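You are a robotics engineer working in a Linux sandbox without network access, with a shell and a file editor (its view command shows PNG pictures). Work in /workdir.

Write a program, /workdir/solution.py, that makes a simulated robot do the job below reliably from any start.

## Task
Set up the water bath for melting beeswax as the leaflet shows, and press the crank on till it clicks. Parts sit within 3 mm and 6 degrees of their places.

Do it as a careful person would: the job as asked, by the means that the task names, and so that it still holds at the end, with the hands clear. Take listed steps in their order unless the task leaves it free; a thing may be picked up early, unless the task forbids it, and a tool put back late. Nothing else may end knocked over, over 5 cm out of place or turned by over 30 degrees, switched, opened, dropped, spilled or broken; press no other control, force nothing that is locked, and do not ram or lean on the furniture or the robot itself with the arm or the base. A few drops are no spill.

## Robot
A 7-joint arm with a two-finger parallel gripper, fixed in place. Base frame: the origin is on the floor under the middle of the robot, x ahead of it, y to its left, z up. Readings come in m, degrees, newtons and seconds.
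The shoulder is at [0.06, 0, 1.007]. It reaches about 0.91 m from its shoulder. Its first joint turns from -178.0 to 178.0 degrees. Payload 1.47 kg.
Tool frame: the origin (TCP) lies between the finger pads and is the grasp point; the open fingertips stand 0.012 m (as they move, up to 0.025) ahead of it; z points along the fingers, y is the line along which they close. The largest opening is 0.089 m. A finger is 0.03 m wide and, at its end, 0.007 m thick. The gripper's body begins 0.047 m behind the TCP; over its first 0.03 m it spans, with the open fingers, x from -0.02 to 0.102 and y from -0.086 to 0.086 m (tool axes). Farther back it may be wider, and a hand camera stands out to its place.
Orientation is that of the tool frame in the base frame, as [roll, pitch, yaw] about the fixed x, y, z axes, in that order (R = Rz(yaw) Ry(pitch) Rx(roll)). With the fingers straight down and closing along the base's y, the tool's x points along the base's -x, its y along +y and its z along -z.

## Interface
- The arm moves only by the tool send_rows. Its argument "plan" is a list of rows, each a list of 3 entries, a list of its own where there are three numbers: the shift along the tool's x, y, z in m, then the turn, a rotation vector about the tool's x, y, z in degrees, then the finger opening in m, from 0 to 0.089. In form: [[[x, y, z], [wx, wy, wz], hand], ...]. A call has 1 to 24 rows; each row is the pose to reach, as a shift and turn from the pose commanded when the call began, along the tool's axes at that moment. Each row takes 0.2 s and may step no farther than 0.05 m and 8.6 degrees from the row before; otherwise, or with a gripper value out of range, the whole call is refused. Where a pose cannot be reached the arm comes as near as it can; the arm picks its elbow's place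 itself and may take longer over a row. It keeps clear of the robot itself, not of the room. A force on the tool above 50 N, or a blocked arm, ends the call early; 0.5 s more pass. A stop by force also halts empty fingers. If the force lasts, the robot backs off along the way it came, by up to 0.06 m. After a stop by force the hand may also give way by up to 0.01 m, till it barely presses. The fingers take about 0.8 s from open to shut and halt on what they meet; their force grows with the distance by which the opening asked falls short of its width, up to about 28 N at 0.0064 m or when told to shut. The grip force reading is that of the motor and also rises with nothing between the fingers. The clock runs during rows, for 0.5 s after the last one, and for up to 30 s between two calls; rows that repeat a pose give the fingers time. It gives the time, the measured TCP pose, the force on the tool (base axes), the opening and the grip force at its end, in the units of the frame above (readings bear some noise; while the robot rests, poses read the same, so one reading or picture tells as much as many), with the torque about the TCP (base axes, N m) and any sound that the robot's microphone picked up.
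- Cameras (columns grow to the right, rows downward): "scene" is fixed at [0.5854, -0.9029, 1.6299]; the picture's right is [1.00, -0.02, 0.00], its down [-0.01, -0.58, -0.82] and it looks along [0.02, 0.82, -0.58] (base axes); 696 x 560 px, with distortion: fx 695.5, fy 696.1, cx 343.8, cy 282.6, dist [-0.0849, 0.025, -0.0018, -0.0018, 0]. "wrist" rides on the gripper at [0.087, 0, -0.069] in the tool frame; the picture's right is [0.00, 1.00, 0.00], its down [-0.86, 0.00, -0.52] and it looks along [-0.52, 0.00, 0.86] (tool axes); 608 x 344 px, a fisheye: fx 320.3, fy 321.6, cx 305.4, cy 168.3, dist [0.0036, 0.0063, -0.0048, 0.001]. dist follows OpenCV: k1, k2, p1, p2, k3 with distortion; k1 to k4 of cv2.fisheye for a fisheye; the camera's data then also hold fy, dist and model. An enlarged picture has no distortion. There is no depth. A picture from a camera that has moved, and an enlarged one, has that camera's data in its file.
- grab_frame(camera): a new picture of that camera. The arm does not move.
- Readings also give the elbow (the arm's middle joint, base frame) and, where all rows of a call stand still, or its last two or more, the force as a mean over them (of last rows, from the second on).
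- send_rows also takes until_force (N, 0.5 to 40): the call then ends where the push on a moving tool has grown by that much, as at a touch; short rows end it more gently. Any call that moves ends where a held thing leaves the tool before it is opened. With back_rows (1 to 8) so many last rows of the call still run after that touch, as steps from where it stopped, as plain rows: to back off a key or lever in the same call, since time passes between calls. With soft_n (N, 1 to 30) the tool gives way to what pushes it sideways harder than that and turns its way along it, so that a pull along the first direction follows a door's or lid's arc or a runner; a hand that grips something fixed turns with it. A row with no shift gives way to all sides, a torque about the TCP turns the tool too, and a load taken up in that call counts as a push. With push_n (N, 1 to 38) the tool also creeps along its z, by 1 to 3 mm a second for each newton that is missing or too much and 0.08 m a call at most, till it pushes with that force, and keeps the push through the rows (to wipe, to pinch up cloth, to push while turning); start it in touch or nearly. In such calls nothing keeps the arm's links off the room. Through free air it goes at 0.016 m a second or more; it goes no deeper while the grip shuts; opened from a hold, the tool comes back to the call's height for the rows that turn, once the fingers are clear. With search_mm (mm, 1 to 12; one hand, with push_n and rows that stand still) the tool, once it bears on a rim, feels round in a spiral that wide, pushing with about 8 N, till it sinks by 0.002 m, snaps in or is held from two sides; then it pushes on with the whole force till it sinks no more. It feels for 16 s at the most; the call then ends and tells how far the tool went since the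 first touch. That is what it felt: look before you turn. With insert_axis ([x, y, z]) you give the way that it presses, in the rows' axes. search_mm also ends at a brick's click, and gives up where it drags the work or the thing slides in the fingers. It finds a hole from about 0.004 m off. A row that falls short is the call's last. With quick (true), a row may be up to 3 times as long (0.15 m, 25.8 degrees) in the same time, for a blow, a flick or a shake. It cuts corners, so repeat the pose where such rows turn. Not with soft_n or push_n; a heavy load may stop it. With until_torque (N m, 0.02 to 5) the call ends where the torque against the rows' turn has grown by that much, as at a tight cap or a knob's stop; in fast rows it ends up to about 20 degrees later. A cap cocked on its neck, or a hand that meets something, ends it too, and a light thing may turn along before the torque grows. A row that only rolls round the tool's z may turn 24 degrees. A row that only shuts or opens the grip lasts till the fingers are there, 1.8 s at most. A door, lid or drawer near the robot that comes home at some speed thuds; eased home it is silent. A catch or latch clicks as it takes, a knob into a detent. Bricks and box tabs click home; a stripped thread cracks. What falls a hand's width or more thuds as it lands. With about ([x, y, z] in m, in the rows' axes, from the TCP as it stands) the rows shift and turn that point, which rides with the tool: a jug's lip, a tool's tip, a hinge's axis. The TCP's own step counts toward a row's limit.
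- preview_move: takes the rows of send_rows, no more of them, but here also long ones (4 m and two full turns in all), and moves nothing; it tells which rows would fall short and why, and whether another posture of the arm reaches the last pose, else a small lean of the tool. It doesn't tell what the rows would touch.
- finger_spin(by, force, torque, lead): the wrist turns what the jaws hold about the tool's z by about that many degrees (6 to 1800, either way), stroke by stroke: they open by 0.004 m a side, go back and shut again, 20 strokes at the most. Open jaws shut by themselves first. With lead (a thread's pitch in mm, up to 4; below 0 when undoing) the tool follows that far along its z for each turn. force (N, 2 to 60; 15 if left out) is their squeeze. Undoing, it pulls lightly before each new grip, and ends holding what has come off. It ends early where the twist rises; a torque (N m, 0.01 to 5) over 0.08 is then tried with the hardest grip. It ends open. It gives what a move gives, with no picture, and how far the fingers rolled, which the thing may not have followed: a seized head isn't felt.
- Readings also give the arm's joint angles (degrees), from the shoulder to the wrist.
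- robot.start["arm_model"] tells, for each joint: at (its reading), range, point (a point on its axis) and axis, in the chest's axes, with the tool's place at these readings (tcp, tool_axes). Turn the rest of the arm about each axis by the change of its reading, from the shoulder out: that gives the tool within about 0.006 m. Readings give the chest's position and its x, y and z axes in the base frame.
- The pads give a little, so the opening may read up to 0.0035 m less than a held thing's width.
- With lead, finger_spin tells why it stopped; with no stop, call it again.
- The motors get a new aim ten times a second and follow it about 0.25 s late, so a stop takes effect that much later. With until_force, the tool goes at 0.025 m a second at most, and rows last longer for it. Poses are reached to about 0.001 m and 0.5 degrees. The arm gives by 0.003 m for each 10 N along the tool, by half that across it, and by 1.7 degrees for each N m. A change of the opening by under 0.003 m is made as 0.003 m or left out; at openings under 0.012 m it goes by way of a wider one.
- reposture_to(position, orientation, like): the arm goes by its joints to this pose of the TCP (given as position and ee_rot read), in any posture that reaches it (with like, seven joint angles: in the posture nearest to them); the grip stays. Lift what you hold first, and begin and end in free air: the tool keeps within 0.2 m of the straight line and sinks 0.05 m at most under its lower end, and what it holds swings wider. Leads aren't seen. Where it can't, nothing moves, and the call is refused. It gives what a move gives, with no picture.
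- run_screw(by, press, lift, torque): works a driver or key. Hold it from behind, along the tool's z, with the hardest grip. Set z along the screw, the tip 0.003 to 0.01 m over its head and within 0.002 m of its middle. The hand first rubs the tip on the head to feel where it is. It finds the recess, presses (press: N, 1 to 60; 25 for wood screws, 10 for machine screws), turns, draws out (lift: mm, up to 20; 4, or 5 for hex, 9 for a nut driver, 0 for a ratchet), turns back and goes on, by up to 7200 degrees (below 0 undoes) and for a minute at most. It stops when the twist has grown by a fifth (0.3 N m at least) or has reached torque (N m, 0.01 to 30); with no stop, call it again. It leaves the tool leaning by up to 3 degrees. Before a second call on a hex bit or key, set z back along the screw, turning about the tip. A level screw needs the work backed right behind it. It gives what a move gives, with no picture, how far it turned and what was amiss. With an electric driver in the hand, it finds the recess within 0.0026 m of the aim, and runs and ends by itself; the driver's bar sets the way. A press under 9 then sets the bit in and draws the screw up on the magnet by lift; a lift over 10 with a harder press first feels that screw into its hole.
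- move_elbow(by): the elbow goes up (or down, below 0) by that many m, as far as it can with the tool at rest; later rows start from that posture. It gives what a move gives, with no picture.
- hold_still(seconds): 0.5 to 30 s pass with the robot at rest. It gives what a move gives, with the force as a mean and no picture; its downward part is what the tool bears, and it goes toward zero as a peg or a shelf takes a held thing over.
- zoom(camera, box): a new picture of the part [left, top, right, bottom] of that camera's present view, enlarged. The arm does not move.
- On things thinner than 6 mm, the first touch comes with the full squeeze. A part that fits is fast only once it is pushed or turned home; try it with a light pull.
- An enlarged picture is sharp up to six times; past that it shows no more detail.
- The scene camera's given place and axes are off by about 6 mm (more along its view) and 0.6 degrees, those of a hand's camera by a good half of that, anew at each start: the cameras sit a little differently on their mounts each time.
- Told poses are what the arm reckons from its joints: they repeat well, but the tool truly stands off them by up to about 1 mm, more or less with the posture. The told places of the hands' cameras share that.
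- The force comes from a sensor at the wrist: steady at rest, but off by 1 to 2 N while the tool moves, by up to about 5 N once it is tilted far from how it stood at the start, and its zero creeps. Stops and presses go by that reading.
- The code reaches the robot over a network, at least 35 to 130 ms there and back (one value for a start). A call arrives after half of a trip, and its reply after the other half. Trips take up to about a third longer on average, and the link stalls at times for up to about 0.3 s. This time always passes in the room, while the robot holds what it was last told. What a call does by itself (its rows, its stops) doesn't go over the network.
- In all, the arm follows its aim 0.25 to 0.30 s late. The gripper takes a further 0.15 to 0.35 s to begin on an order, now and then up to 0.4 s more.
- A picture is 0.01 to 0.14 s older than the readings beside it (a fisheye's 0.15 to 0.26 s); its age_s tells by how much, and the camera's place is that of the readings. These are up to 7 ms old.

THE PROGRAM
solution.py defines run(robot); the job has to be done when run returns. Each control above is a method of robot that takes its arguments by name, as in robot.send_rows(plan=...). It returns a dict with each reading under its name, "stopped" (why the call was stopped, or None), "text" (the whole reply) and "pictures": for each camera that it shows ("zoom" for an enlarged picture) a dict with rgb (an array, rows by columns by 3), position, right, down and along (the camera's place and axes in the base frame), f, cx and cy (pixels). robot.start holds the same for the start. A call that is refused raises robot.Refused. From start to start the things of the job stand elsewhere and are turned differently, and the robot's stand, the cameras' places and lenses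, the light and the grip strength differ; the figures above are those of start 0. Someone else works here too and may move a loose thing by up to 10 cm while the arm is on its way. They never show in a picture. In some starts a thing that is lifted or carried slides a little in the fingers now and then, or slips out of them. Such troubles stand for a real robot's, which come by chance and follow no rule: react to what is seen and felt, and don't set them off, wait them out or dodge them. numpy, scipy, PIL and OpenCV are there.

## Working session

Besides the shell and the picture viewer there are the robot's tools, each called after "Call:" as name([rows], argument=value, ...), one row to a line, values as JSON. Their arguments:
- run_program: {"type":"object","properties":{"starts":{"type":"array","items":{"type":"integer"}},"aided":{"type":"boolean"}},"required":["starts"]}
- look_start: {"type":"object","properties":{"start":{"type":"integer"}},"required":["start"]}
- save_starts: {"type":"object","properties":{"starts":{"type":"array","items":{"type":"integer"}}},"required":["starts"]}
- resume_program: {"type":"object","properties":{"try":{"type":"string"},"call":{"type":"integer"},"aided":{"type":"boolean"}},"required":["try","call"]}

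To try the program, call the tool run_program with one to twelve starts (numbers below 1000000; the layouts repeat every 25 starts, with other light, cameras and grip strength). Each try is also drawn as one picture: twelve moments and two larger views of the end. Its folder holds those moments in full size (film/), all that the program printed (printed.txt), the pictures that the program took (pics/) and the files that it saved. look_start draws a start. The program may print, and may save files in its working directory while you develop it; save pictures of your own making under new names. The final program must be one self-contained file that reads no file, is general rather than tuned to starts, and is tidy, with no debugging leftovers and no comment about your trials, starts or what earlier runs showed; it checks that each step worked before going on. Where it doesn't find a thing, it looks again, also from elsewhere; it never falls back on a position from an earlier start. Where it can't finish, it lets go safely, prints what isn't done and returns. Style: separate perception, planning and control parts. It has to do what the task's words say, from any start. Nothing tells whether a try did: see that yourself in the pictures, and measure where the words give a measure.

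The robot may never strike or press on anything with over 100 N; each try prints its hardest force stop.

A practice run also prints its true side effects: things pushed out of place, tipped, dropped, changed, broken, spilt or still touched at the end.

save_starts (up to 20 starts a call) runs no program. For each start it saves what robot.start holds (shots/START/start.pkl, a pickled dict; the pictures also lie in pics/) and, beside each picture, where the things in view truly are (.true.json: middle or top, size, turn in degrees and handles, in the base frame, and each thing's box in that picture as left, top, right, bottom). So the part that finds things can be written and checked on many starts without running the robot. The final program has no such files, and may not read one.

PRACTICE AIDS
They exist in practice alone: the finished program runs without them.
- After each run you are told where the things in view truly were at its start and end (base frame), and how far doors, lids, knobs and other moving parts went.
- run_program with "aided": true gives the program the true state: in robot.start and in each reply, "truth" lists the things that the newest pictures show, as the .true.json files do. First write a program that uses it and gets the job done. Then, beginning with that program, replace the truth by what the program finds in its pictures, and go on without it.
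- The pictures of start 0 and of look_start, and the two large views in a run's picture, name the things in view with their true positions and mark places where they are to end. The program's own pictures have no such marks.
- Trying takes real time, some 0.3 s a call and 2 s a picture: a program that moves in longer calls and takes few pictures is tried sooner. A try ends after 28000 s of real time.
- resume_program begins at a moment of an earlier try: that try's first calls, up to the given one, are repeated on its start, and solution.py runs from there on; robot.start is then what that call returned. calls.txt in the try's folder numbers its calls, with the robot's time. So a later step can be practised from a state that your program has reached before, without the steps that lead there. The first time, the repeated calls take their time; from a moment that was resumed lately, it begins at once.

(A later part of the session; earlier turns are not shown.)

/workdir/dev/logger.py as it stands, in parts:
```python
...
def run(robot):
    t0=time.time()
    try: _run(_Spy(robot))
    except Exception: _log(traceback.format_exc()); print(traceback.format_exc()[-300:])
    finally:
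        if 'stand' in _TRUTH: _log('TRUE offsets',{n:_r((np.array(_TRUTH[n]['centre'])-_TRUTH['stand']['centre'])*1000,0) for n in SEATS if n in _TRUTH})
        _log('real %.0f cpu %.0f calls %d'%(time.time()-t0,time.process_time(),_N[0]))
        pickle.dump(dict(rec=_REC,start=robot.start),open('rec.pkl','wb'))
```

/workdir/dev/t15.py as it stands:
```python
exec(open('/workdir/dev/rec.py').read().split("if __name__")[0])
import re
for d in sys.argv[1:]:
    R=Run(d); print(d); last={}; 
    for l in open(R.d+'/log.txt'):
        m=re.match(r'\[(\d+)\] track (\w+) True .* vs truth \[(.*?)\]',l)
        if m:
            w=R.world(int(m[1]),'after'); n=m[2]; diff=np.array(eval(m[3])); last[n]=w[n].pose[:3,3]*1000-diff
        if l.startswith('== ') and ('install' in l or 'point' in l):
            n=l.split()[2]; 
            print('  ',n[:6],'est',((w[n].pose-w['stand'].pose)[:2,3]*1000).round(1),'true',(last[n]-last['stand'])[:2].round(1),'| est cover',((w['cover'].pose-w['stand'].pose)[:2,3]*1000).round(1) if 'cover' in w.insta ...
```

```bash
cd /workdir && cat src/g_plan.py src/h_grasp.py
```

```text
# ======================================================================
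# Planning: reach, room and routes
# ======================================================================

class Kinematics:
    """The arm with its elbow straight up, kept well inside its joints' ranges."""

    LOW = np.radians([-170, -100, 0, 39, -125, -5, -166])
    HIGH = np.radians([170, 110, 0, 172, 125, 168, 166])

    def __init__(self, start):
        model, chest = start["arm_model"], frame(np.transpose(start["chest axes"]), start["chest position"])
        self.points, self.axes = carry(chest, model["point"]), unit(model["axis"] @ chest[:3, :3].T)
        self.tool = chest @ frame(rotation(rotation_vector(np.transpose(model["tool_axes"]))), model["tcp"])
        self.given, self.shoulder = np.radians(model["at"]), self.points[1]

    def forward(self, angles):
        """Tool poses, joint axes and points on these axes, for rows of joint angles."""
        turn, shift = np.tile(np.eye(3), (len(angles), 1, 1)), np.zeros((len(angles), 3))
        axes, points = [], []
        for axis, point, change in zip(self.axes, self.points, (angles - self.given).T):
            axes.append(turn @ axis)
            points.append(turn @ point + shift)
            turn = turn @ rotation(change[:, None] * axis)
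            shift = points[-1] - turn @ point
        return frames(turn, shift) @ self.tool, np.stack(axes, 1), np.stack(points, 1)

    def solve(self, tools):
        """Joint angles for a stack of tool poses, and which of the poses they reach."""
        offset = tools[:, :3, 3] - 0.2 * tools[:, :3, 2] - self.shoulder
        outward = unit(offset * [1, 1, 0])
        swing = np.arctan2(outward[:, 1], outward[:, 0])
        roll = np.arctan2((tools[:, :3, 1] * outward).sum(1), (tools[:, :3, 0] * outward).sum(1))
        angles = np.tile(np.radians([0.0, 10, 0, 95, 0, 65, 0]), (len(tools), 1))
        angles[:, 0], angles[:, 6] = swing, -roll
        todo, reached = np.arange(len(tools)), np.zeros(len(tools), bool)
        for _ in range(20):
            poses, axes, points = self.forward(angles[todo])
            miss = np.c_[tools[todo, :3, 3] - poses[:, :3, 3],
                         0.25 * rotation_vector(tools[todo, :3, :3] @ np.swapaxes(poses[:, :3, :3], 1, 2))]
            reached[todo] = np.linalg.norm(miss, axis=1) < 0.0007
            rates = np.concatenate([np.cross(axes, poses[:, None, :3, 3] - points), 0.25 * axes], 2)
            rates[:, 2] = 0
            step = (rates @ np.linalg.solve(np.swapaxes(rates, 1, 2) @ rates + 1e-4 * np.eye(6), miss[..., None]))[..., 0]
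            step /= np.maximum(1, np.abs(step).max(1, keepdims=True) / 0.5)
            angles[todo] = (angles[todo] + step).clip(self.LOW, self.HIGH)
            todo = todo[~reached[todo]]
            if not len(todo):
                break
        return angles, reached

    def strain(self, tools):
        """How awkward each pose is for the arm; infinite where it is out of reach."""
        angles, reached = self.solve(tools)
        elbow, twist, bend, roll = np.degrees(angles[:, 3:]).T
        strain = (ramp(-elbow, -62, -39) ** 2 + ramp(abs(twist), 30, 125) ** 2 + ramp(-bend, -35, 5) ** 2
                  + 0.15 * ramp(abs(roll), 0, 166) + 0.6 * ramp(abs(roll), 135, 166))
        return np.where(reached, strain, np.inf)

    def links(self, angles):
        """Middles of spheres that fill the arm from the shoulder to the hand."""
        tools, axes, points = self.forward(angles)
        knots = [points[:, 1], points[:, 3], points[:, 4] - 0.24 * axes[:, 4], points[:, 4],
                 carry(tools, [[0, 0, -0.25]])[:, 0], points[:, 6]]
        return np.stack([a + (b - a) * share for a, b, count in zip(knots, knots[1:], (5, 3, 5, 1, 2))
                         for share in np.arange(1, count + 1) / count], 1)


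@functools.lru_cache(maxsize=None)
def hand_probe(opening, spacing=0.004):
    """Points on the hand's skin, each with the extra room that it should keep."""
    fingers = finger_shape(opening).skin(spacing)
    rest = np.vstack([palm_shape(opening).skin(2.5 * spacing), CAMERA_SHAPE.skin(2.5 * spacing)])
    return np.vstack([np.c_[fingers, np.zeros(len(fingers))], np.c_[rest, np.full(len(rest), 0.004)]])


def probe_for(opening, load=None):
    probe = hand_probe(round(opening, 3))
    if load is None:
        return probe
    return np.vstack([probe, np.c_[carry(load.pose, load.shape.probe[:, :3]), load.shape.probe[:, 3]]])


def clearance(tools, probe, bodies, table, reach=0.03):
    """For each tool pose, the least room between the probe and the table or a body, capped at reach."""
    points = carry(tools.astype(np.float32), probe[:, :3].astype(np.float32)).reshape(-1, 3)
    room, (x, y, z) = points[:, 2] - table, np.ascontiguousarray(points.T)
    for body in bodies:
        corners = carry(body.pose, body.shape.corners)
        low, high = corners.min(0) - reach, corners.max(0) + reach
        near = np.flatnonzero((z < high[2]) & (x > low[0]) & (x < high[0]) & (y > low[1]) & (y < high[1]))
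        if len(near):
            room[near] = np.minimum(room[near], body.shape.distance(carry(inverse(body.pose), points[near]), reach))
    return (np.minimum(room, reach).reshape(len(tools), -1) - probe[:, 3]).min(1)


class Router:
    """Finds ways for the hand between the things on the table."""

    MARGIN = 0.02

    def __init__(self, kinematics, world):
        self.kinematics, self.world = kinematics, world

    def room(self, tools, probe, without=()):
        return clearance(tools, probe, self.world.standing(without), self.world.table)

    def arm_is_clear(self, tools):
        """Whether the arm reaches each pose with its links off the things."""
        angles, reached = self.kinematics.solve(tools)
        links = self.kinematics.links(angles)
        room = clearance(frames(np.eye(3), links.reshape(-1, 3)), np.zeros((1, 4)), self.world.standing(),
                         self.world.table, 0.1)
        return reached & (room.reshape(len(tools), -1).min(1) > LINK_RADIUS + 0.01)

    def route(self, start, goal, probe):
        """A free path between two poses that rises no higher than it has to, or None."""
        room_at_ends = self.room(np.array([start, goal]), probe)
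        for path in (path for pull in (0.0, 0.04, 0.08, 0.13, 0.19) for path in self._sweeps(start, goal, pull)):
            length = np.r_[0, np.cumsum(step_lengths(path, 1.0, 500.0))]
            need = np.minimum(self.MARGIN, np.minimum(room_at_ends[0] + 0.4 * length,
                                                      room_at_ends[1] + 0.4 * (length[-1] - length)) - 0.001)
            path = self._lifted(path, length, need, probe)
            if path is not None:
                path = np.concatenate([[start], straight_path(start, path[0]), path[1:], straight_path(path[-1], goal)])
                if self.arm_is_clear(path[2:]).all() and self.room(path, probe).min() >= need.min() - 0.001:
                    return path
        return None

    def _sweeps(self, start, goal, pull):
        """Two paths that draw in towards the shoulder, cross over and go out; the one that strains the arm less is first.

        One crosses in a line while it turns the way that the last joint allows; the other moves all joints evenly."""
        kinematics = self.kinematics
        first, last = (shifted(pose, pull * unit((kinematics.shoulder - pose[:3, 3]) * [1, 1, 0])) for pose in (start, goal))
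        angles = kinematics.solve(np.array([first, last]))[0]
        change = angles[1] - angles[0]
        spin = np.degrees(change[0] - change[6])
        spin += wrap(heading(last[:3, 1]) - heading(first[:3, 1]) - spin)
        lean = rotation_vector(first[:3, :3].T @ about(Z, -spin) @ last[:3, :3])
        count = int(max(np.linalg.norm(last[:3, 3] - first[:3, 3]) / 0.02, abs(spin) / 7, np.linalg.norm(lean) / 0.1)) + 1
        shares = np.arange(1, count + 1)[:, None] / count
        in_line = frames(about(Z, spin * shares) @ first[:3, :3] @ rotation(lean * shares),
                         first[:3, 3] + (last[:3, 3] - first[:3, 3]) * shares)
        by_joints = kinematics.forward(angles[0] + change * shares)[0]
        crossings = [in_line, by_joints]
        if kinematics.strain(in_line).max() > kinematics.strain(by_joints).max() + 0.3:
            crossings.reverse()
        return [np.concatenate([[start], straight_path(start, poses[0]), poses[1:], straight_path(poses[-1], goal)])
                for poses in crossings]

    def _lifted(self, path, length, need, probe):
        """The path raised wherever it lacks room, or None if that doesn't help."""
        lifts, tight = np.zeros(len(path)), np.arange(len(path))
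        for _ in range(16):
            tight = tight[self.room(shifted(path[tight], lifts[tight, None] * Z), probe) < need[tight]]
            if not len(tight):
                apart = (np.abs(length[:, None] - length) - 0.03).clip(0, None)
                return shifted(path, (lifts - 1.2 * apart).max(1)[:, None] * Z)
            lifts[tight] += 0.015
        return None

    def viewpoint(self, target, distance, look, roll, opening=OPEN):
        """A tool pose from which the wrist camera sees the target about along `look`.

        roll is the wished angle (degrees) of the camera round the hand, from the side away from the shoulder."""
        aims = [about(Z, azimuth) @ about(Y, 180 - tilt) @ about(Z, spin)
                for tilt in (4, 15, 26, 37, 48, 59) for azimuth in range(0, 360, 20) for spin in range(0, 360, 20)]
        aims = np.array(aims)
        tools = frames(aims @ about(X, -8), target - distance * aims[:, :, 2]) @ inverse(WRIST_CAMERA)
        outward = heading(target - self.kinematics.shoulder)
        rolls = wrap(np.degrees(np.arctan2(tools[:, 1, 0], tools[:, 0, 0])) - outward)
        cost = np.arccos((aims[:, :, 2] @ unit(look)).clip(-1, 1)) * 4 + np.abs(rolls - roll) / 60
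        cost += 5 * ramp(tools[:, 2, 2], -0.8, -0.3)
        cost += self.kinematics.strain(tools)
        for index in np.argsort(cost)[:np.isfinite(cost).sum()]:
            tool = tools[index:index + 1]
            if self.room(tool, probe_for(opening))[0] > self.MARGIN and self.arm_is_clear(tool)[0]:
                return tool[0]
        return None
# ======================================================================
# Planning: how to take a part and how to put it down
# ======================================================================

APPROACH = 0.05     # the hand comes in and leaves along its fingers by this much
LIFT = 0.025        # a part is lifted, and waits over its place, this far clear
LEAST_ROOM = 0.0012
MOST_LEAN = 78.0
AWKWARD = 6.0       # the cost from which on a transfer is worth avoiding


class Transfer(collections.namedtuple("Transfer", "pose hold grip rise goal cost")):
    """pose: the part as it lies; grip: the tool in the part's frame; rise: how far it is lifted; goal: where it goes."""

    @property
    def width(self):
        return self.hold.width * MM


# Poses that a part may go to, what speaks against each, and how deep it goes in there.
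Target = collections.namedtuple("Target", "goals costs depth")


def opening_round(width):
    return min(OPEN, width + 0.012)


def opening_to_release(width):
    return min(OPEN, max(width + 0.008, 0.014))


@functools.lru_cache(maxsize=None)
def grips_of(hold, flips):
    """Tool poses in the part's frame that pinch it at the hold, and what speaks against each."""
    contact = np.linspace((hold.x, hold.y, hold.low), (hold.x, hold.y, hold.high), 21) * MM
    tip, grips, costs = fingertip(hold.width * MM), [], []
    for flip, lean in itertools.product(flips, np.arange(-150, 151, 7.5)):
        turn = about(Z, hold.azimuth + 90 + flip) @ about(Y, 180 + lean)
        for depth, side in itertools.product((1, 2.5, 4, 5.5, 7, 10, 14), (-10, -5, 0, 5, 10) if abs(lean) > 20 else (0,)):
            grip = frame(turn, contact[10] - turn @ (side * MM, 0, tip - depth * MM))
            across, _, along = carry(inverse(grip), contact).T
            bite = np.minimum(0.015 - np.abs(across), np.minimum(tip - along, along - tip + 0.038))
            length = (bite > 0.001).mean() * (hold.high - hold.low)
            if length > 6 and bite.max() > 0.003:
                grips.append(grip)
                costs.append(hold.cost + 1.5 * (1 - min(length, 18) / 18) + 1.5 * ramp(-bite.max(), -0.007, -0.003)
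                             + 20 * abs(across[bite > 0.001].mean()))
    return np.array(grips), np.array(costs)


def lean_of(tools):
    return 180 - tilt(tools)


def lean_cost(tools):
    return np.where(lean_of(tools) < MOST_LEAN, 0.7 * (lean_of(tools) / 45) ** 2, np.inf)


class Planner:
    """Chooses grips that work both where a part lies and where it is to go; shuns those of plans that failed."""

    def __init__(self, kinematics, world):
        self.kinematics, self.world, self.router = kinematics, world, Router(kinematics, world)
        self.failed = []

    def outward(self, points):
        return unit((points - self.kinematics.shoulder) * [1, 1, 0])

    def seat_target(self, name):
        """A part's place in the bath. The thermometer needs its socket within reach and the crank out of its way."""
        goals = self.world.goals(name)
        costs = np.zeros(len(goals))
        if name == "cover":
            costs = 6 * ramp(goals[:, :3, 0] @ self.outward(goals[0, :3, 3]), -0.1, 0.6)
        if name == "crank":
            costs = np.array([{0: 1.5, 180: 0.5}.get(turn, 0.0) for turn in SEATS[name].turns])
        return Target(goals, costs, SEATS[name].depth * MM)

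    def parking_target(self, name, down):
        """Free poses on the board, turned every way, for a part that rests with the given direction down."""
        shape, board = SHAPES[name], self.world["board"]
        spots = carry(board.pose, np.array(grid_of(range(-280, 281, 28), range(-120, 121, 24), 10)) * MM)
        obstacles, skin = self.world.standing([name, "board"]), shape.skin(max(0.004, shape.radius / 8))
        reach = np.linalg.norm((spots - self.kinematics.shoulder)[:, :2], axis=1)
        goals, costs = [], []
        for yaw in range(0, 360, 30):
            poses = resting(shape, about(Z, yaw) @ rest_turns(name, [down], 360)[0], spots)
            rim = (board.shape.high[:2] - np.abs(carry(inverse(board.pose) @ poses, skin)[..., :2])).min((1, 2))
            room = clearance(poses, np.c_[skin, np.zeros(len(skin))], obstacles, -np.inf, 0.09)
            cost = np.where(np.minimum(rim, room) > 0.012,
                            3 * np.abs(reach - 0.57) + 15 * (0.09 - room) + ramp(-rim, -0.05, -0.01), np.inf)
            best = distinct(shape, poses, 1 / (1 + cost), 2, 0.08)
            goals.extend(poses[best])
            costs.extend(cost[best])
        return Target(np.reshape(goals, (-1, 4, 4)), np.array(costs), 0.0)

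    def return_target(self, plan, name):
        """Free poses on the board for a part that rests in one of its usual ways or, failing that, as it lay."""
        targets = [self.parking_target(name, down) for down in RESTS[name] + [-plan.pose[2, :3]]]
        goals = np.concatenate([target.goals for target in targets])
        costs = np.concatenate([target.costs + 3 * (target is targets[-1]) for target in targets])
        if not SYMMETRY[name]:
            return Target(np.concatenate([spun(goal, range(0, 360, 30)) for goal in goals]), np.repeat(costs, 12), 0.0)
        return Target(goals, costs, 0.0)

    def next_move(self, name):
        """The transfer that takes a part to its place or, where that is better, to a stopover; and which it is."""
        body, target = self.world[name], self.seat_target(name)
        direct = self.transfer(body, target)
        if direct is not None and direct.cost < AWKWARD:
            return direct, True
        detour = self.stopover(body, target, direct.cost + 1.5 if direct else np.inf)
        return detour or direct, detour is None

    def crank_turn(self, degrees):
        """A grip on the crank's hub and the tool's path that turn it by that much, or by a part of it; or None."""
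        crank = self.world["crank"]
        for share in (1.0, 0.5, 0.25):
            arc = spun(levelled(crank.pose), np.linspace(0, share * degrees, 25))
            plan = self.transfer(crank, Target(arc[-1:], 0.0, 0.0), HUB_HOLDS, limit=AWKWARD - 2 * share)
            if plan is not None and self.router.arm_is_clear(arc @ plan.grip).all():
                rolls = self.kinematics.solve(arc @ plan.grip)[0][:, 6]
                if np.abs(np.diff(rolls)).max() < 1:
                    return plan
        return None

    def crank_press(self):
        """The pose at which the shut fingertips touch the top of the crank's hub, or None."""
        crank = self.world["crank"]
        turns = np.array([about(Z, azimuth) @ about(Y, 180 + lean)
                          for azimuth in range(0, 360, 30) for lean in range(-40, 41, 10)])
        corners = finger_shape(0.0).corners @ np.swapaxes(turns, 1, 2)
        lowest = corners[..., 2:] < corners[..., 2:].min(1, keepdims=True) + 1e-4
        tools = frames(turns, carry(crank.pose, HUB_TOP * Z) - (corners * lowest).sum(1) / lowest.sum(1))
        costs = self._costs(shifted(tools, 0.005 * Z), LIFT, [(0.0, ())])
        return tools[costs.argmin()] if np.isfinite(costs.min()) else None

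    def stopover(self, body, target, limit=np.inf):
        """A transfer to a place on the board from which the part can go on to the target, or None."""
        best = None
        for down in RESTS[body.name]:
            parking = self.parking_target(body.name, down)
            if self.transfer(body, parking, limit=limit) is None:
                continue
            for goal, cost in zip(parking.goals, parking.costs):
                with self.world.supposing(body.moved(goal)) as parked:
                    onward = self.transfer(parked, target, limit=limit - cost - 1)
                first = onward and self.transfer(body, Target(goal[None], cost + onward.cost, 0.0), limit=limit)
                if first:
                    best, limit = first, first.cost - 0.3
        return best

    def transfer(self, body, target, holds=None, limit=np.inf):
        """The best way, costing less than the limit, to move the body to the target; or None."""
        name, is_round, best = body.name, not SYMMETRY[body.name], None
        poses = spun(body.pose, heading(body.pose[2, :2]) + np.arange(0, 360, 15)) if is_round else body.pose[None]
        rise = self._rise(body)
        for hold in (holds or HOLDS[name]) if len(target.goals) else ():
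            (grips, costs), width = grips_of(hold, (0,) if is_round else (0, 180)), hold.width * MM
            for plan in self.failed:
                costs = costs + (plan.hold is hold) * ramp((grips[:, :3, :3] * plan.grip[:3, :3]).sum((1, 2)), 2.9, 3.0)
            least = (costs + lean_cost(poses @ grips[:, None]).min(1)
                     + (lean_cost(target.goals @ grips[:, None]) + target.costs).min(1))
            order = np.argsort(least)
            for batch in np.array_split(order, len(order) * max(len(poses), 8) // 600 + 1):
                batch = batch[least[batch] < limit]
                picks = costs[batch, None] + self._costs(poses @ grips[batch, None], rise,
                                                         [(opening_round(width), ()), (width, [name])])
                useful = picks.min(1, initial=np.inf) < limit
                batch, picks = batch[useful], picks[useful]
                places = target.costs + self._place_costs(name, target.goals @ grips[batch, None], width, target.depth)
                for _ in range(12 * bool(len(batch))):
                    index = (picks.min(1) + places.min(1)).argmin()
                    pick, place = picks[index].argmin(), places[index].argmin()
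                    plan = Transfer(poses[pick], hold, grips[batch[index]], rise, target.goals[place],
                                    picks[index, pick] + places[index, place])
                    if plan.cost >= limit:
                        break
                    if not self.can_take(name, plan):
                        picks[index, pick] = np.inf
                    elif not self.can_leave(name, plan.goal @ plan.grip, width, target.depth):
                        places[index, place] = np.inf
                    else:
                        best, limit = plan, plan.cost - 0.05
        return best

    def best_goal(self, load, width, target):
        """The best of the target's goals for a part that is in the hand already, or None."""
        tools = target.goals @ inverse(load.pose)
        costs = target.costs + self._place_costs(load.name, tools, width, target.depth)
        for index in np.argsort(costs)[:np.isfinite(costs).sum()]:
            if self.can_leave(load.name, tools[index], width, target.depth):
                return target.goals[index]
        return None

    def _rise(self, body):
        """How far a part has to be lifted to come clear of what it sits in."""
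        heights = np.arange(LIFT, 0.13, 0.01)
        bath = [self.world[name] for name in self.world.installed if name != body.name]
        room = clearance(shifted(np.tile(body.pose, (len(heights), 1, 1)), heights[:, None] * Z),
                         body.shape.probe, bath, -np.inf)
        return heights[np.argmax(room >= min(0.012, room.max()))]

    def _place_costs(self, name, tools, width, depth):
        return self._costs(tools, depth + LIFT, [(opening_to_release(width), [name]), (width, [name])])

    def _costs(self, tools, rise, hands):
        """What speaks against each of an array of tool poses: lean, strain and lack of room for the given hands."""
        flat = tools.reshape(-1, 4, 4)
        costs, room = lean_cost(flat), np.full(len(flat), np.inf)
        for height in (rise, 0.0):
            live = np.flatnonzero(np.isfinite(costs))
            if len(live):
                costs[live] += 0.6 * self.kinematics.strain(shifted(flat[live], height * Z))
        for opening, without in hands:
            live = np.flatnonzero(np.isfinite(costs) & (room > LEAST_ROOM))
            for batch in np.array_split(live, len(live) // 500 + 1) if len(live) else ():
                probe = hand_probe(round(opening, 3), 0.009)
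                room[batch] = np.minimum(room[batch], self.router.room(flat[batch], probe, without))
        costs += np.where(room > LEAST_ROOM, 2.0 * ramp(-room, -0.005, -LEAST_ROOM) ** 2, np.inf)
        return costs.reshape(tools.shape[:-2])

    def _is_free(self, start, end, opening, without, room):
        path = np.concatenate([[start], straight_path(start, end, 0.01)])
        return (self.router.room(path, probe_for(opening), without).min() > room - 0.0005
                and self.router.arm_is_clear(path[[0, -1]]).all())

    def can_take(self, name, plan, room=LEAST_ROOM):
        tool = plan.pose @ plan.grip
        return (self._is_free(backed(tool, APPROACH), tool, opening_round(plan.width), (), room)
                and self._is_free(tool, shifted(tool, plan.rise * Z), plan.width, [name], room))

    def can_leave(self, name, tool, width, depth, room=LEAST_ROOM):
        """Whether the hand can lower a part to that pose, let go of it and draw back."""
        return (self._is_free(shifted(tool, (depth + LIFT) * Z), tool, width, [name], room)
                and self._is_free(tool, backed(tool, APPROACH), opening_to_release(width), [name], room))
```

```bash
cd /workdir && awk 'length>120{print FILENAME":"FNR": "$0}' src/*.py
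```

```text
src/c_parts.py:50:             for x, y, z in ((11.5, 4.5, 11), (14, 4.5, 13.5), (11.5, 7, 13.5), (14, 4.5, 28.5), (11.5, 7, 28.5), (11.5, 4.5, 31))]
src/c_parts.py:57:     return Shape(solids, edges, spots={"red": grid_of((-65, -25, 25, 65), (-40, 40), 11), "dark": grid_of((-57, -65, -49), (0,), 26)})
src/d_fit.py:246:     """Random search for the pose at which the contours find most edges; the bodies move as one, within the first's spread."""
src/e_scan.py:13:     "plain": lambda light, red, yellow: ramp(-yellow, -0.06, 0.05) * ramp(yellow, -0.35, -0.22) * ramp(-red, -0.2, -0.1),
src/e_scan.py:77:         return (depth > 0.05) & (column > -rim) & (row > -rim) & (column < width * depth + rim) & (row < height * depth + rim)
src/e_scan.py:95:         halvings = int(np.clip(np.rint(np.log2(tolerance * self.view.focus / abs(matrices[:, 2, 3].mean()) / 1.5)), 0, 5))
src/e_scan.py:131:     marks = carry(poses, np.array([Z * shape.low[2], Z * shape.high[2], shape.centre, *shape.spots.get("dark", [])[:1]]))
src/e_scan.py:176:         """The poses of a shape that is turned in these ways and let down over the places, where it is held up all round.
src/f_world.py:108:         """Takes over a thing's new pose; the bath goes along with its landmark, the stand only beyond the parts' play."""
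src/f_world.py:202:         """Whether a fit agrees well enough with the pictures and, unless the hand holds the thing, rests on something."""
src/f_world.py:227:             shifts = [spot for z in np.arange(0, SEATS[name].depth + 6, 4) for spot in grid_of((-4, 0, 4), (-4, 0, 4), z)]
src/f_world.py:256:         """Searches the views for the stand near its last place and moves the bath there; returns whether it is found."""
src/g_plan.py:44:             step = (rates @ np.linalg.solve(np.swapaxes(rates, 1, 2) @ rates + 1e-4 * np.eye(6), miss[..., None]))[..., 0]
src/g_plan.py:131:         """Two paths that draw in towards the shoulder, cross over and go out; the one that strains the arm less is first.
src/g_plan.py:135:         first, last = (shifted(pose, pull * unit((kinematics.shoulder - pose[:3, 3]) * [1, 1, 0])) for pose in (start, goal))
src/g_plan.py:141:         count = int(max(np.linalg.norm(last[:3, 3] - first[:3, 3]) / 0.02, abs(spin) / 7, np.linalg.norm(lean) / 0.1)) + 1
src/h_grasp.py:13:     """pose: the part as it lies; grip: the tool in the part's frame; rise: how far it is lifted; goal: where it goes."""
src/h_grasp.py:39:         for depth, side in itertools.product((1, 2.5, 4, 5.5, 7, 10, 14), (-10, -5, 0, 5, 10) if abs(lean) > 20 else (0,)):
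src/j_observe.py:154:         """The shift from a tool pose that lets the wrist camera see past the load to the bath; zero if none is needed."""
src/k_job.py:71:         guides = [other for other in world.installed if other in ("stand", world.landmark, SEATS[name].parent, "paddle")]
src/k_job.py:117:         """Lowers the load at a goal and, as long as it lands on a rim, shifted from there; returns whether it went in."""
src/k_job.py:271:         """Turns the crank by its hub, by the first of the angles that the arm can manage, and centres it over the stand."""
```

Call:
run_program(starts=[25,26,27,29,33,34,36,1002], aided=true)

```text
start 25: the program ran to its end; ended at 412 s after 294 calls; force stops 0; side effects: none; picture: runs/018_start25/film.png
truly, at the start (base frame, m): warmer stand middle [0.688, 0.211, 0.778], turned -91.0 degrees; unlit tea light middle [0.492, 0.153, 0.758], turned -45.0 degrees; oblong water pan middle [0.503, 0.402, 0.778], turned -102.0 degrees; red pan cover middle [0.832, 0.084, 0.766], turned 40.0 degrees; melting beaker middle [0.342, 0.3, 0.793], turned -174.0 degrees; stirring paddle middle [0.432, 0.213, 0.806], turned -45.0 degrees; beaker lid middle [0.535, 0.04, 0.758], turned 40.0 degrees; dial thermometer middle [0.683, -0.05, 0.768], turned 116.0 degrees; stirring crank middle [0.593, 0.003, 0.76], turned 52.0 degrees
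truly, at the end (base frame, m): warmer stand middle [0.688, 0.211, 0.778], turned -91.0 degrees; oblong water pan middle [0.689, 0.212, 0.824], turned -91.0 degrees; red pan cover middle [0.69, 0.213, 0.861], turned 89.0 degrees; melting beaker middle [0.69, 0.213, 0.847], turned 179.0 degrees; stirring paddle middle [0.689, 0.212, 0.865], turned 179.0 degrees; beaker lid middle [0.689, 0.213, 0.891], turned 158.0 degrees; dial thermometer middle [0.691, 0.27, 0.856], turned 48.0 degrees; stirring crank middle [0.689, 0.231, 0.924], turned 89.0 degrees; beige prep board middle [0.616, 0.177, 0.745], turned -45.0 degrees; thermometer holder middle [0.726, -0.081, 0.778], turned -45.0 degrees; water bath leaflet middle [0.821, 0.382, 0.873], turned -45.0 degrees

start 26: the program ran to its end; ended at 428 s after 303 calls; force stops 0; side effects: none; picture: runs/018_start26/film.png
truly, at the start (base frame, m): warmer stand middle [0.722, 0.213, 0.778], turned -45.0 degrees; unlit tea light middle [0.563, 0.153, 0.758], turned -45.0 degrees; oblong water pan middle [0.566, 0.335, 0.778], turned 59.0 degrees; red pan cover middle [0.872, 0.042, 0.766], turned 23.0 degrees; melting beaker middle [0.386, 0.33, 0.793], turned 159.0 degrees; stirring paddle middle [0.485, 0.221, 0.806], turned -63.0 degrees; beaker lid middle [0.623, 0.093, 0.758], turned -45.0 degrees; dial thermometer middle [0.857, -0.128, 0.756], turned -79.0 degrees; stirring crank middle [0.644, -0.012, 0.754], turned 84.0 degrees
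truly, at the end (base frame, m): warmer stand middle [0.722, 0.213, 0.778], turned -45.0 degrees; oblong water pan middle [0.723, 0.213, 0.824], turned -45.0 degrees; red pan cover middle [0.724, 0.212, 0.861], turned -45.0 degrees; melting beaker middle [0.723, 0.213, 0.847], turned 106.0 degrees; stirring paddle middle [0.722, 0.213, 0.865], turned -135.0 degrees; beaker lid middle [0.722, 0.214, 0.891], turned -39.0 degrees; dial thermometer middle [0.764, 0.173, 0.856], turned 18.0 degrees; stirring crank middle [0.735, 0.2, 0.924], turned -45.0 degrees; beige prep board middle [0.687, 0.177, 0.745], turned -45.0 degrees; thermometer holder middle [0.796, -0.081, 0.778], turned -45.0 degrees; water bath leaflet middle [0.892, 0.382, 0.873], turned -45.0 degrees
Not done: the lid isn't seen at its place.

start 27: the program ran to its end; ended at 547 s after 363 calls; force stops 0; side effects: none; picture: runs/018_start27/film.png
truly, at the start (base frame, m): warmer stand middle [0.668, -0.353, 0.778], turned -7.0 degrees; unlit tea light middle [0.506, -0.34, 0.758], turned -90.0 degrees; oblong water pan middle [0.685, -0.182, 0.778], turned -38.0 degrees; red pan cover middle [0.629, -0.605, 0.766], turned -87.0 degrees; melting beaker middle [0.508, -0.124, 0.793], turned -86.0 degrees; stirring paddle middle [0.523, -0.244, 0.806], turned -5.0 degrees; beaker lid middle [0.5, -0.544, 0.758], turned -150.0 degrees; dial thermometer middle [0.484, -0.716, 0.768], turned -44.0 degrees; stirring crank middle [0.435, -0.402, 0.755], turned 80.0 degrees
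truly, at the end (base frame, m): warmer stand middle [0.668, -0.353, 0.778], turned -7.0 degrees; oblong water pan middle [0.668, -0.353, 0.824], turned -7.0 degrees; red pan cover middle [0.668, -0.353, 0.861], turned 173.0 degrees; melting beaker middle [0.669, -0.354, 0.847], turned -104.0 degrees; stirring paddle middle [0.669, -0.352, 0.865], turned 82.0 degrees; beaker lid middle [0.669, -0.353, 0.891], turned -116.0 degrees; dial thermometer middle [0.611, -0.347, 0.856], turned 72.0 degrees; stirring crank middle [0.65, -0.35, 0.924], turned 173.0 degrees; beige prep board middle [0.611, -0.41, 0.745], turned -90.0 degrees; water bath leaflet middle [0.901, -0.41, 0.873], turned -90.0 degrees; thermometer holder middle [0.506, -0.67, 0.778], turned -90.0 degrees

start 29: the program ran to its end; ended at 505 s after 337 calls; force stops 0; side effects: none; picture: runs/018_start29/film.png
truly, at the start (base frame, m): warmer stand middle [0.539, -0.437, 0.778], turned -107.0 degrees; unlit tea light middle [0.406, -0.34, 0.758], turned -90.0 degrees; oblong water pan middle [0.593, -0.187, 0.778], turned 66.0 degrees; red pan cover middle [0.556, -0.61, 0.766], turned 0.0 degrees; melting beaker middle [0.459, -0.109, 0.793], turned -19.0 degrees; stirring paddle middle [0.441, -0.263, 0.806], turned -86.0 degrees; beaker lid middle [0.342, -0.241, 0.755], turned 171.0 degrees; dial thermometer middle [0.542, -0.696, 0.768], turned -4.0 degrees; stirring crank middle [0.363, -0.517, 0.76], turned -80.0 degrees; beige prep board middle [0.511, -0.41, 0.745], turned -90.0 degrees; thermometer holder middle [0.406, -0.67, 0.778], turned -90.0 degrees
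truly, at the end (base frame, m): warmer stand middle [0.539, -0.437, 0.778], turned -107.0 degrees; oblong water pan middle [0.539, -0.437, 0.824], turned 73.0 degrees; red pan cover middle [0.54, -0.436, 0.861], turned 73.0 degrees; melting beaker middle [0.539, -0.436, 0.847], turned -67.0 degrees; stirring paddle middle [0.54, -0.437, 0.865], turned -18.0 degrees; beaker lid middle [0.539, -0.437, 0.891], turned 48.0 degrees; dial thermometer middle [0.557, -0.382, 0.856], turned -53.0 degrees; stirring crank middle [0.545, -0.42, 0.924], turned 73.0 degrees; beige prep board middle [0.511, -0.41, 0.745], turned -90.0 degrees; thermometer holder middle [0.406, -0.67, 0.778], turned -90.0 degrees; water bath leaflet middle [0.801, -0.41, 0.873], turned -90.0 degrees

start 33: the program ran to its end; ended at 417 s after 298 calls; force stops 0; side effects: none; picture: runs/018_start33/film.png
truly, at the start (base frame, m): warmer stand middle [0.643, -0.376, 0.778], turned -113.0 degrees; unlit tea light middle [0.493, -0.281, 0.758], turned 1.0 degrees; oblong water pan middle [0.637, -0.2, 0.778], turned -4.0 degrees; red pan cover middle [0.634, -0.606, 0.766], turned -30.0 degrees; melting beaker middle [0.436, -0.125, 0.793], turned -72.0 degrees; stirring paddle middle [0.462, -0.221, 0.806], turned 77.0 degrees; beaker lid middle [0.392, -0.311, 0.755], turned -136.0 degrees; dial thermometer middle [0.489, -0.576, 0.768], turned -143.0 degrees; stirring crank middle [0.388, -0.47, 0.754], turned 92.0 degrees; thermometer holder middle [0.456, -0.67, 0.778], turned -90.0 degrees; beige prep board middle [0.561, -0.41, 0.745], turned -90.0 degrees
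truly, at the end (base frame, m): warmer stand middle [0.643, -0.376, 0.778], turned -113.0 degrees; oblong water pan middle [0.644, -0.375, 0.824], turned -113.0 degrees; red pan cover middle [0.644, -0.376, 0.861], turned -113.0 degrees; melting beaker middle [0.645, -0.375, 0.847], turned -81.0 degrees; stirring paddle middle [0.644, -0.375, 0.865], turned -24.0 degrees; beaker lid middle [0.644, -0.374, 0.891], turned 93.0 degrees; dial thermometer middle [0.621, -0.428, 0.856], turned 158.0 degrees; stirring crank middle [0.636, -0.392, 0.924], turned -113.0 degrees; beige prep board middle [0.561, -0.41, 0.745], turned -90.0 degrees; water bath leaflet middle [0.851, -0.41, 0.873], turned -90.0 degrees; thermometer holder middle [0.456, -0.67, 0.778], turned -90.0 degrees

start 34: the program ran to its end; ended at 432 s after 318 calls; force stops 0; side effects: none; picture: runs/018_start34/film.png
truly, at the start (base frame, m): warmer stand middle [0.679, 0.257, 0.778], turned -46.0 degrees; unlit tea light middle [0.519, 0.2, 0.758], turned -46.0 degrees; oblong water pan middle [0.514, 0.403, 0.778], turned -99.0 degrees; red pan cover middle [0.834, 0.136, 0.766], turned 126.0 degrees; melting beaker middle [0.398, 0.327, 0.793], turned -46.0 degrees; stirring paddle middle [0.46, 0.262, 0.806], turned -46.0 degrees; beaker lid middle [0.561, 0.106, 0.758], turned 107.0 degrees; dial thermometer middle [0.683, -0.017, 0.768], turned -2.0 degrees; stirring crank middle [0.684, 0.087, 0.76], turned 35.0 degrees; thermometer holder middle [0.747, -0.038, 0.778], turned -46.0 degrees; beige prep board middle [0.643, 0.223, 0.745], turned -46.0 degrees
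truly, at the end (base frame, m): warmer stand middle [0.679, 0.257, 0.778], turned -46.0 degrees; oblong water pan middle [0.68, 0.257, 0.824], turned -46.0 degrees; red pan cover middle [0.68, 0.256, 0.861], turned 134.0 degrees; melting beaker middle [0.68, 0.257, 0.847], turned -47.0 degrees; stirring paddle middle [0.679, 0.257, 0.865], turned 43.0 degrees; beaker lid middle [0.68, 0.257, 0.891], turned -128.0 degrees; dial thermometer middle [0.641, 0.297, 0.856], turned 18.0 degrees; stirring crank middle [0.667, 0.271, 0.924], turned 134.0 degrees; beige prep board middle [0.643, 0.223, 0.745], turned -46.0 degrees; thermometer holder middle [0.747, -0.038, 0.778], turned -46.0 degrees; water bath leaflet middle [0.856, 0.418, 0.873], turned -45.0 degrees

start 36: the program ran to its end; ended at 527 s after 365 calls; force stops 0; side effects: none; picture: runs/018_start36/film.png
truly, at the start (base frame, m): warmer stand middle [0.373, 0.535, 0.778], turned 17.0 degrees; unlit tea light middle [0.34, 0.356, 0.758], turned 0.0 degrees; oblong water pan middle [0.174, 0.498, 0.778], turned -109.0 degrees; red pan cover middle [0.663, 0.521, 0.766], turned 24.0 degrees; melting beaker middle [0.124, 0.332, 0.793], turned 43.0 degrees; stirring paddle middle [0.273, 0.366, 0.806], turned 88.0 degrees; beaker lid middle [0.41, 0.291, 0.755], turned -101.0 degrees; dial thermometer middle [0.723, 0.311, 0.758], turned 87.0 degrees; stirring crank middle [0.491, 0.321, 0.76], turned 0.0 degrees; thermometer holder middle [0.67, 0.356, 0.778], turned 0.0 degrees; beige prep board middle [0.41, 0.461, 0.745], turned 0.0 degrees
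truly, at the end (base frame, m): warmer stand middle [0.373, 0.535, 0.778], turned 17.0 degrees; unlit tea light middle [0.373, 0.535, 0.765], turned 30.0 degrees; oblong water pan middle [0.373, 0.536, 0.824], turned -163.0 degrees; red pan cover middle [0.372, 0.536, 0.861], turned -163.0 degrees; melting beaker middle [0.373, 0.535, 0.847], turned 33.0 degrees; stirring paddle middle [0.374, 0.535, 0.865], turned -163.0 degrees; beaker lid middle [0.374, 0.535, 0.891], turned 170.0 degrees; dial thermometer middle [0.318, 0.519, 0.856], turned 57.0 degrees; stirring crank middle [0.357, 0.529, 0.924], turned -163.0 degrees; beige prep board middle [0.41, 0.461, 0.745], turned 0.0 degrees; water bath leaflet middle [0.41, 0.751, 0.873], turned 0.0 degrees; thermometer holder middle [0.67, 0.356, 0.778], turned 0.0 degrees

start 1002: the program ran to its end; ended at 527 s after 374 calls; force stops 0; side effects: none; picture: runs/018_start1002/film.png
truly, at the start (base frame, m): warmer stand middle [0.668, -0.353, 0.778], turned -7.0 degrees; unlit tea light middle [0.506, -0.34, 0.758], turned -90.0 degrees; oblong water pan middle [0.685, -0.182, 0.778], turned -38.0 degrees; red pan cover middle [0.629, -0.605, 0.766], turned -87.0 degrees; melting beaker middle [0.508, -0.124, 0.793], turned -86.0 degrees; stirring paddle middle [0.523, -0.244, 0.806], turned -5.0 degrees; beaker lid middle [0.5, -0.544, 0.758], turned -150.0 degrees; dial thermometer middle [0.484, -0.716, 0.768], turned -44.0 degrees; stirring crank middle [0.435, -0.402, 0.755], turned 80.0 degrees
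truly, at the end (base frame, m): warmer stand middle [0.668, -0.353, 0.778], turned -7.0 degrees; oblong water pan middle [0.668, -0.353, 0.824], turned -7.0 degrees; red pan cover middle [0.668, -0.353, 0.861], turned 173.0 degrees; melting beaker middle [0.668, -0.353, 0.847], turned -109.0 degrees; stirring paddle middle [0.669, -0.352, 0.865], turned 83.0 degrees; beaker lid middle [0.669, -0.352, 0.891], turned -139.0 degrees; dial thermometer middle [0.612, -0.346, 0.856], turned 50.0 degrees; stirring crank middle [0.651, -0.35, 0.924], turned 173.0 degrees; beige prep board middle [0.611, -0.41, 0.745], turned -90.0 degrees; water bath leaflet middle [0.901, -0.41, 0.873], turned -90.0 degrees; thermometer holder middle [0.506, -0.67, 0.778], turned -90.0 degrees
```

```bash
cd /workdir; dev/sm 018 | cut -c1-150; grep -h "^TRUE" runs/018_start*/log.txt | sed 's/\.0//g; s/, /,/g; s/TRUE offsets//' | cut -c1-220; dev/lg 018_start26 'install thermometer' 200; python3 dev/t15.py 018_start25 018_start26 | cut -c1-130
```

```text
## 018_start1002 real 1312 cpu 198 calls 374
!! Trouble there is no free way for the hand
[81] plan thermometer direct=False lean 31/8 w4 cost 6.3 grip [-21.9, 0.0, 28.6] 117.5s
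## 018_start25 real 972 cpu 75 calls 294
## 018_start26 real 958 cpu 77 calls 303
inspect ['lid']
## 018_start27 real 1326 cpu 231 calls 363
!! Trouble there is no free way for the hand
[79] plan thermometer direct=False lean 31/8 w4 cost 6.1 grip [-20.4, 0.0, 28.8] 143.8s
## 018_start29 real 1237 cpu 202 calls 337
[70] plan thermometer direct=False lean 37/22 w4 cost 5.8 grip [-20.4, 0.0, 23.1] 123.5s
## 018_start33 real 1004 cpu 82 calls 298
## 018_start34 real 1000 cpu 81 calls 318
[18] seems moved thermometer
## 018_start36 real 1136 cpu 137 calls 365
[10] seems moved thermometer
[30] plan cover direct=False lean 15/15 w14 cost 2.7 grip [-62.4, 0.0, 41.7] 5.5s
[77] plan thermometer direct=False lean 17/24 w35 cost 3.5 grip [-18.7, 0.0, 58.5] 46.1s
 {'tealight': [0,1,-13],'pan': [0,0,46],'cover': [0,0,83],'beaker': [0,0,69],'paddle': [1,1,87],'lid': [1,1,113],'crank': [-17,3,146],'thermometer': [-56,7,78]}
 {'tealight': [0,0,-13],'pan': [1,1,46],'cover': [2,2,83],'beaker': [2,2,69],'paddle': [1,1,87],'lid': [1,2,113],'crank': [1,20,146],'thermometer': [3,59,78]}
 {'tealight': [1,0,-13],'pan': [1,0,46],'cover': [2,-1,83],'beaker': [1,0,69],'paddle': [0,0,87],'lid': [0,1,113],'crank': [13,-13,146],'thermometer': [42,-40,78]}
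 {'tealight': [0,0,-13],'pan': [0,0,46],'cover': [0,0,83],'beaker': [1,-1,69],'paddle': [1,1,87],'lid': [1,0,113],'crank': [-18,3,146],'thermometer': [-57,6,78]}
 {'tealight': [0,0,-13],'pan': [0,0,46],'cover': [1,1,83],'beaker': [0,1,69],'paddle': [1,0,87],'lid': [0,0,113],'crank': [6,17,146],'thermometer': [18,55,78]}
 {'tealight': [0,0,-13],'pan': [1,1,46],'cover': [1,0,83],'beaker': [2,1,69],'paddle': [1,1,87],'lid': [1,2,113],'crank': [-7,-16,146],'thermometer': [-22,-52,78]}
 {'tealight': [0,-1,-13],'pan': [1,0,46],'cover': [1,-1,83],'beaker': [1,0,69],'paddle': [0,0,87],'lid': [1,0,113],'crank': [-12,14,146],'thermometer': [-38,40,78]}
 {'tealight': [0,0,-13],'pan': [0,1,46],'cover': [-1,1,83],'beaker': [0,0,69],'paddle': [1,0,87],'lid': [1,0,113],'crank': [-16,-6,146],'thermometer': [-55,-16,78]}
== install thermometer done at call 281; misfit [0.6,1.1] off axis [40.4,-40.0]
[82] plan -89.88449936801351 direct=turn -90 lean 15/15 w22 cost 0.5 grip [-3.9,0.0,24.5]
[83] track crank True d[0.0,-1.1,0.2] r[-0.3,-1.2,0.1] agree [0.91,0.82] vs truth [1.5,1.0,1.6] tilt 1.0/0
[84] track crank True d[-0.4,-0.3,0.2] r[0.5,0.1,0.4] agree [0.89,0.76] vs truth [1.2,0.6,1.8] tilt 0.9/0
== point_crank crank done at call 295; misfit [0.7,1.0] off axis [-0.4,-0.3]
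[86] track cover True d[1.0,0.4,-0.2] r[0.0,0.1,0.2] agree [0.82,0.78,0.45,0.78] vs truth [1.7,1.8,1.6] tilt 0.4/0
[87] track lid True d[-3.0,0.2,-1.2] r[-0.3,-0.1,-0.0] agree [0.81,0.86,0.54,0.87] vs truth [1.7,1.0,1.5] tilt 0.7/0
[88] track crank True d[-1.0,0.4,-0.6] r[-0.4,0.7,-0.5] agree [0.8,0.83,0.56,0.85] vs truth [1.4,1.4,0.9] tilt 0.2/0
[89] track thermometer True d[0.6,-1.1,1.4] r[0.4,-1.0,-0.0] agree [0.29,0.71,0.58,0.72] vs truth [2.1,-0.2,3.1] tilt 0.8/0
inspect ['lid'] {'tealight': [4.8,0.8],'pan': [3.2,0.4],'cover': [1.0,0.4],'beaker': [2.4,0.3],'paddle': [2.2,0.3],'lid': [3.5,0.7],'crank': [1.4,0.5],'thermometer': [1.9,0.8]}
TRUE offsets {'tealight': [1.0,0.0,-13.0],'pan': [1.0,0.0,46.0],'cover': [2.0,-1.0,83.0],'beaker': [1.0,0.0,69.0],'paddle': [0.0,0.0,87.0],'lid': [0.0,1.0,113.0],'crank': [13.0,-13.0,146.0],'thermomet
real 958 cpu 77 calls 303
018_start25
   tealig est [-0.6  0.5] true [-0.  0.] | est cover  true 
   pan est [1.  0.1] true [1.1 0.9] | est cover  true 
   cover est [0.4 1.1] true [1.1 1.9] | est cover  true 
   beaker est [2. 1.] true [2.1 2.1] | est cover [0.3 1.1] true [1.1 2. ]
   paddle est [1.4 0.8] true [2. 2.] | est cover [1.  1.1] true [1.1 2. ]
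   lid est [1.1 1.7] true [1.9 2. ] | est cover [1.3 1.2] true [1.1 1.9]
   crank est [ 1.7 -0.2] true [2.2 0.6] | est cover [1.3 1.3] true [1.1 1.9]
   thermo est [ 2.3 58.1] true [ 2.9 59.2] | est cover [1.4 1.1] true [2.1 1.9]
   crank est [ 0.9 -0.1] true [0.6 1.7] | est cover [1.4 1.1] true [2.1 1.9]
018_start26
   tealig est [1.  0.5] true [ 1.  -0.1] | est cover  true 
   pan est [0.5 0.4] true [ 0.9 -0. ] | est cover  true 
   cover est [0.9 0. ] true [ 0.9 -1.1] | est cover  true 
   beaker est [1.  0.3] true [2.2 0.1] | est cover [ 0.4 -0.9] true [ 0.9 -1. ]
   paddle est [ 0.5 -0.3] true [1.2 0. ] | est cover [ 0.5 -0.6] true [ 1.  -1.1]
   lid est [0.2 0.1] true [ 0.9 -0. ] | est cover [ 0.6 -0.7] true [ 1. -1.]
   crank est [-0.8  0.4] true [-0.2  0.1] | est cover [ 0.5 -0.4] true [ 1.  -0.1]
   thermo est [ 40.4 -40. ] true [ 41.3 -40.9] | est cover [ 0.9 -0.4] true [ 0.9 -0. ]
   crank est [-0.4 -0.3] true [ 0.2 -0.1] | est cover [ 0.9 -0.4] true [ 0.9 -0. ]
```

```bash
cd /workdir && grep -B14 -A14 "no free way" runs/018_start27/log.txt | grep -v "^   " | cut -c1-190
```

```text
  #100 send t157 n5  [619.4, -549.2, 819.4] F [0.0, -0.8, -0.4] w 27.9 q [-62, 62, 19, 61, 34, 38, -83] 
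[28] track cover(held) True d[0.3, -0.8, -0.1] r[0.0, 0.0, 0.2] agree [0.77, 0.74] vs truth [0.4, -0.9, 0.7] tilt 0.2/0 0.4s
  #104 send t164 n22  [692.7, -321.9, 939.4] F [-0.1, 0.2, 0.1] w 30.0 q [7, 51, -38, 66, -17, 61, 87] 
  #105 move t165 n0 {'by': 0.3} [693.2, -321.3, 939.4] F [-0.2, -0.2, -0.7] w 30.0 q [-9, 46, -9, 64, -41, 67, 97] out of reach, approached as far as the arm can: row 1
[29] track cover(held) True d[-10.2, -5.8, 11.8] r[8.1, 0.7, 6.9] agree [0.74, 0.75] vs truth [0.3, -0.7, 0.7] tilt 10.7/11 0.5s
[30] track pan True d[-0.3, -0.7, 0.6] r[-0.0, 0.0, -0.0] agree [0.75, 0.58] vs truth [0.9, -0.9, 0.6] tilt 0.4/0 0.2s
[31] match cover d[-0.1, 0.1, -0.1] r[0.0, -0.0, 0.0] [0.74, 0.75] stand d[0.4, -0.1, 0.2] r[0.0, 0.0, 0.0] [0.53, 0.78] pan d[-0.1, 0.1, 0.0] r[-0.0, 0.0, -0.0] [0.76, 0.59] slip [[0.1, 0.1
  #109 send t171 n11  [554.6, -251.7, 1093.1] F [0.1, -0.3, -0.6] w 30.0 q [-1, 8, -9, 96, -45, 76, 97] 
  #110 repo t174 n0  [430.7, -196.6, 1100.6] F [0.0, -0.6, -1.0] w 30.0 q [-28, -11, 0, 106, 0, 84, 0] 
!! Trouble there is no free way for the hand
[32] track cover(held) True d[0.2, 0.1, -0.1] r[-0.0, 0.2, 0.0] agree [0.75, 0.73] vs truth [0.3, -0.6, 0.7] tilt 45.1/45 0.5s
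  #114 send t183 n17  [655.2, -516.6, 822.0] F [0.6, -0.7, 0.2] w 30.0 q [-57, 57, 21, 74, 33, 16, -84] 
[33] track cover(held) True d[-0.1, 0.1, 0.1] r[0.1, 0.1, -0.0] agree [0.77, 0.77] vs truth [-0.1, -0.5, 0.8] tilt 0.1/0 0.5s
  #118 send t186 n1 {'until_force': 3.5} [653.8, -518.0, 813.0] F [0.4, -0.5, 0.1] w 30.0 q [-57, 58, 21, 73, 33, 16, -85] 
  #119 send t188 n5 {'until_force': 3.5} [653.9, -517.7, 801.7] F [0.4, -0.6, -0.1] w 30.0 q [-57, 59, 22, 73, 33, 15, -85] 
  #120 send t190 n9 {'until_force': 3.5} [653.9, -518.3, 798.7] F [0.5, -0.9, 1.9] w 30.0 q [-57, 60, 22, 73, 33, 15, -86] stopped in row 7: TOUCH
lowered to 0.4
  #121 send t191 n2  [653.9, -518.3, 798.6] F [0.1, -0.6, 1.3] w 36.0 q [-57, 60, 22, 73, 33, 15, -86] 
```

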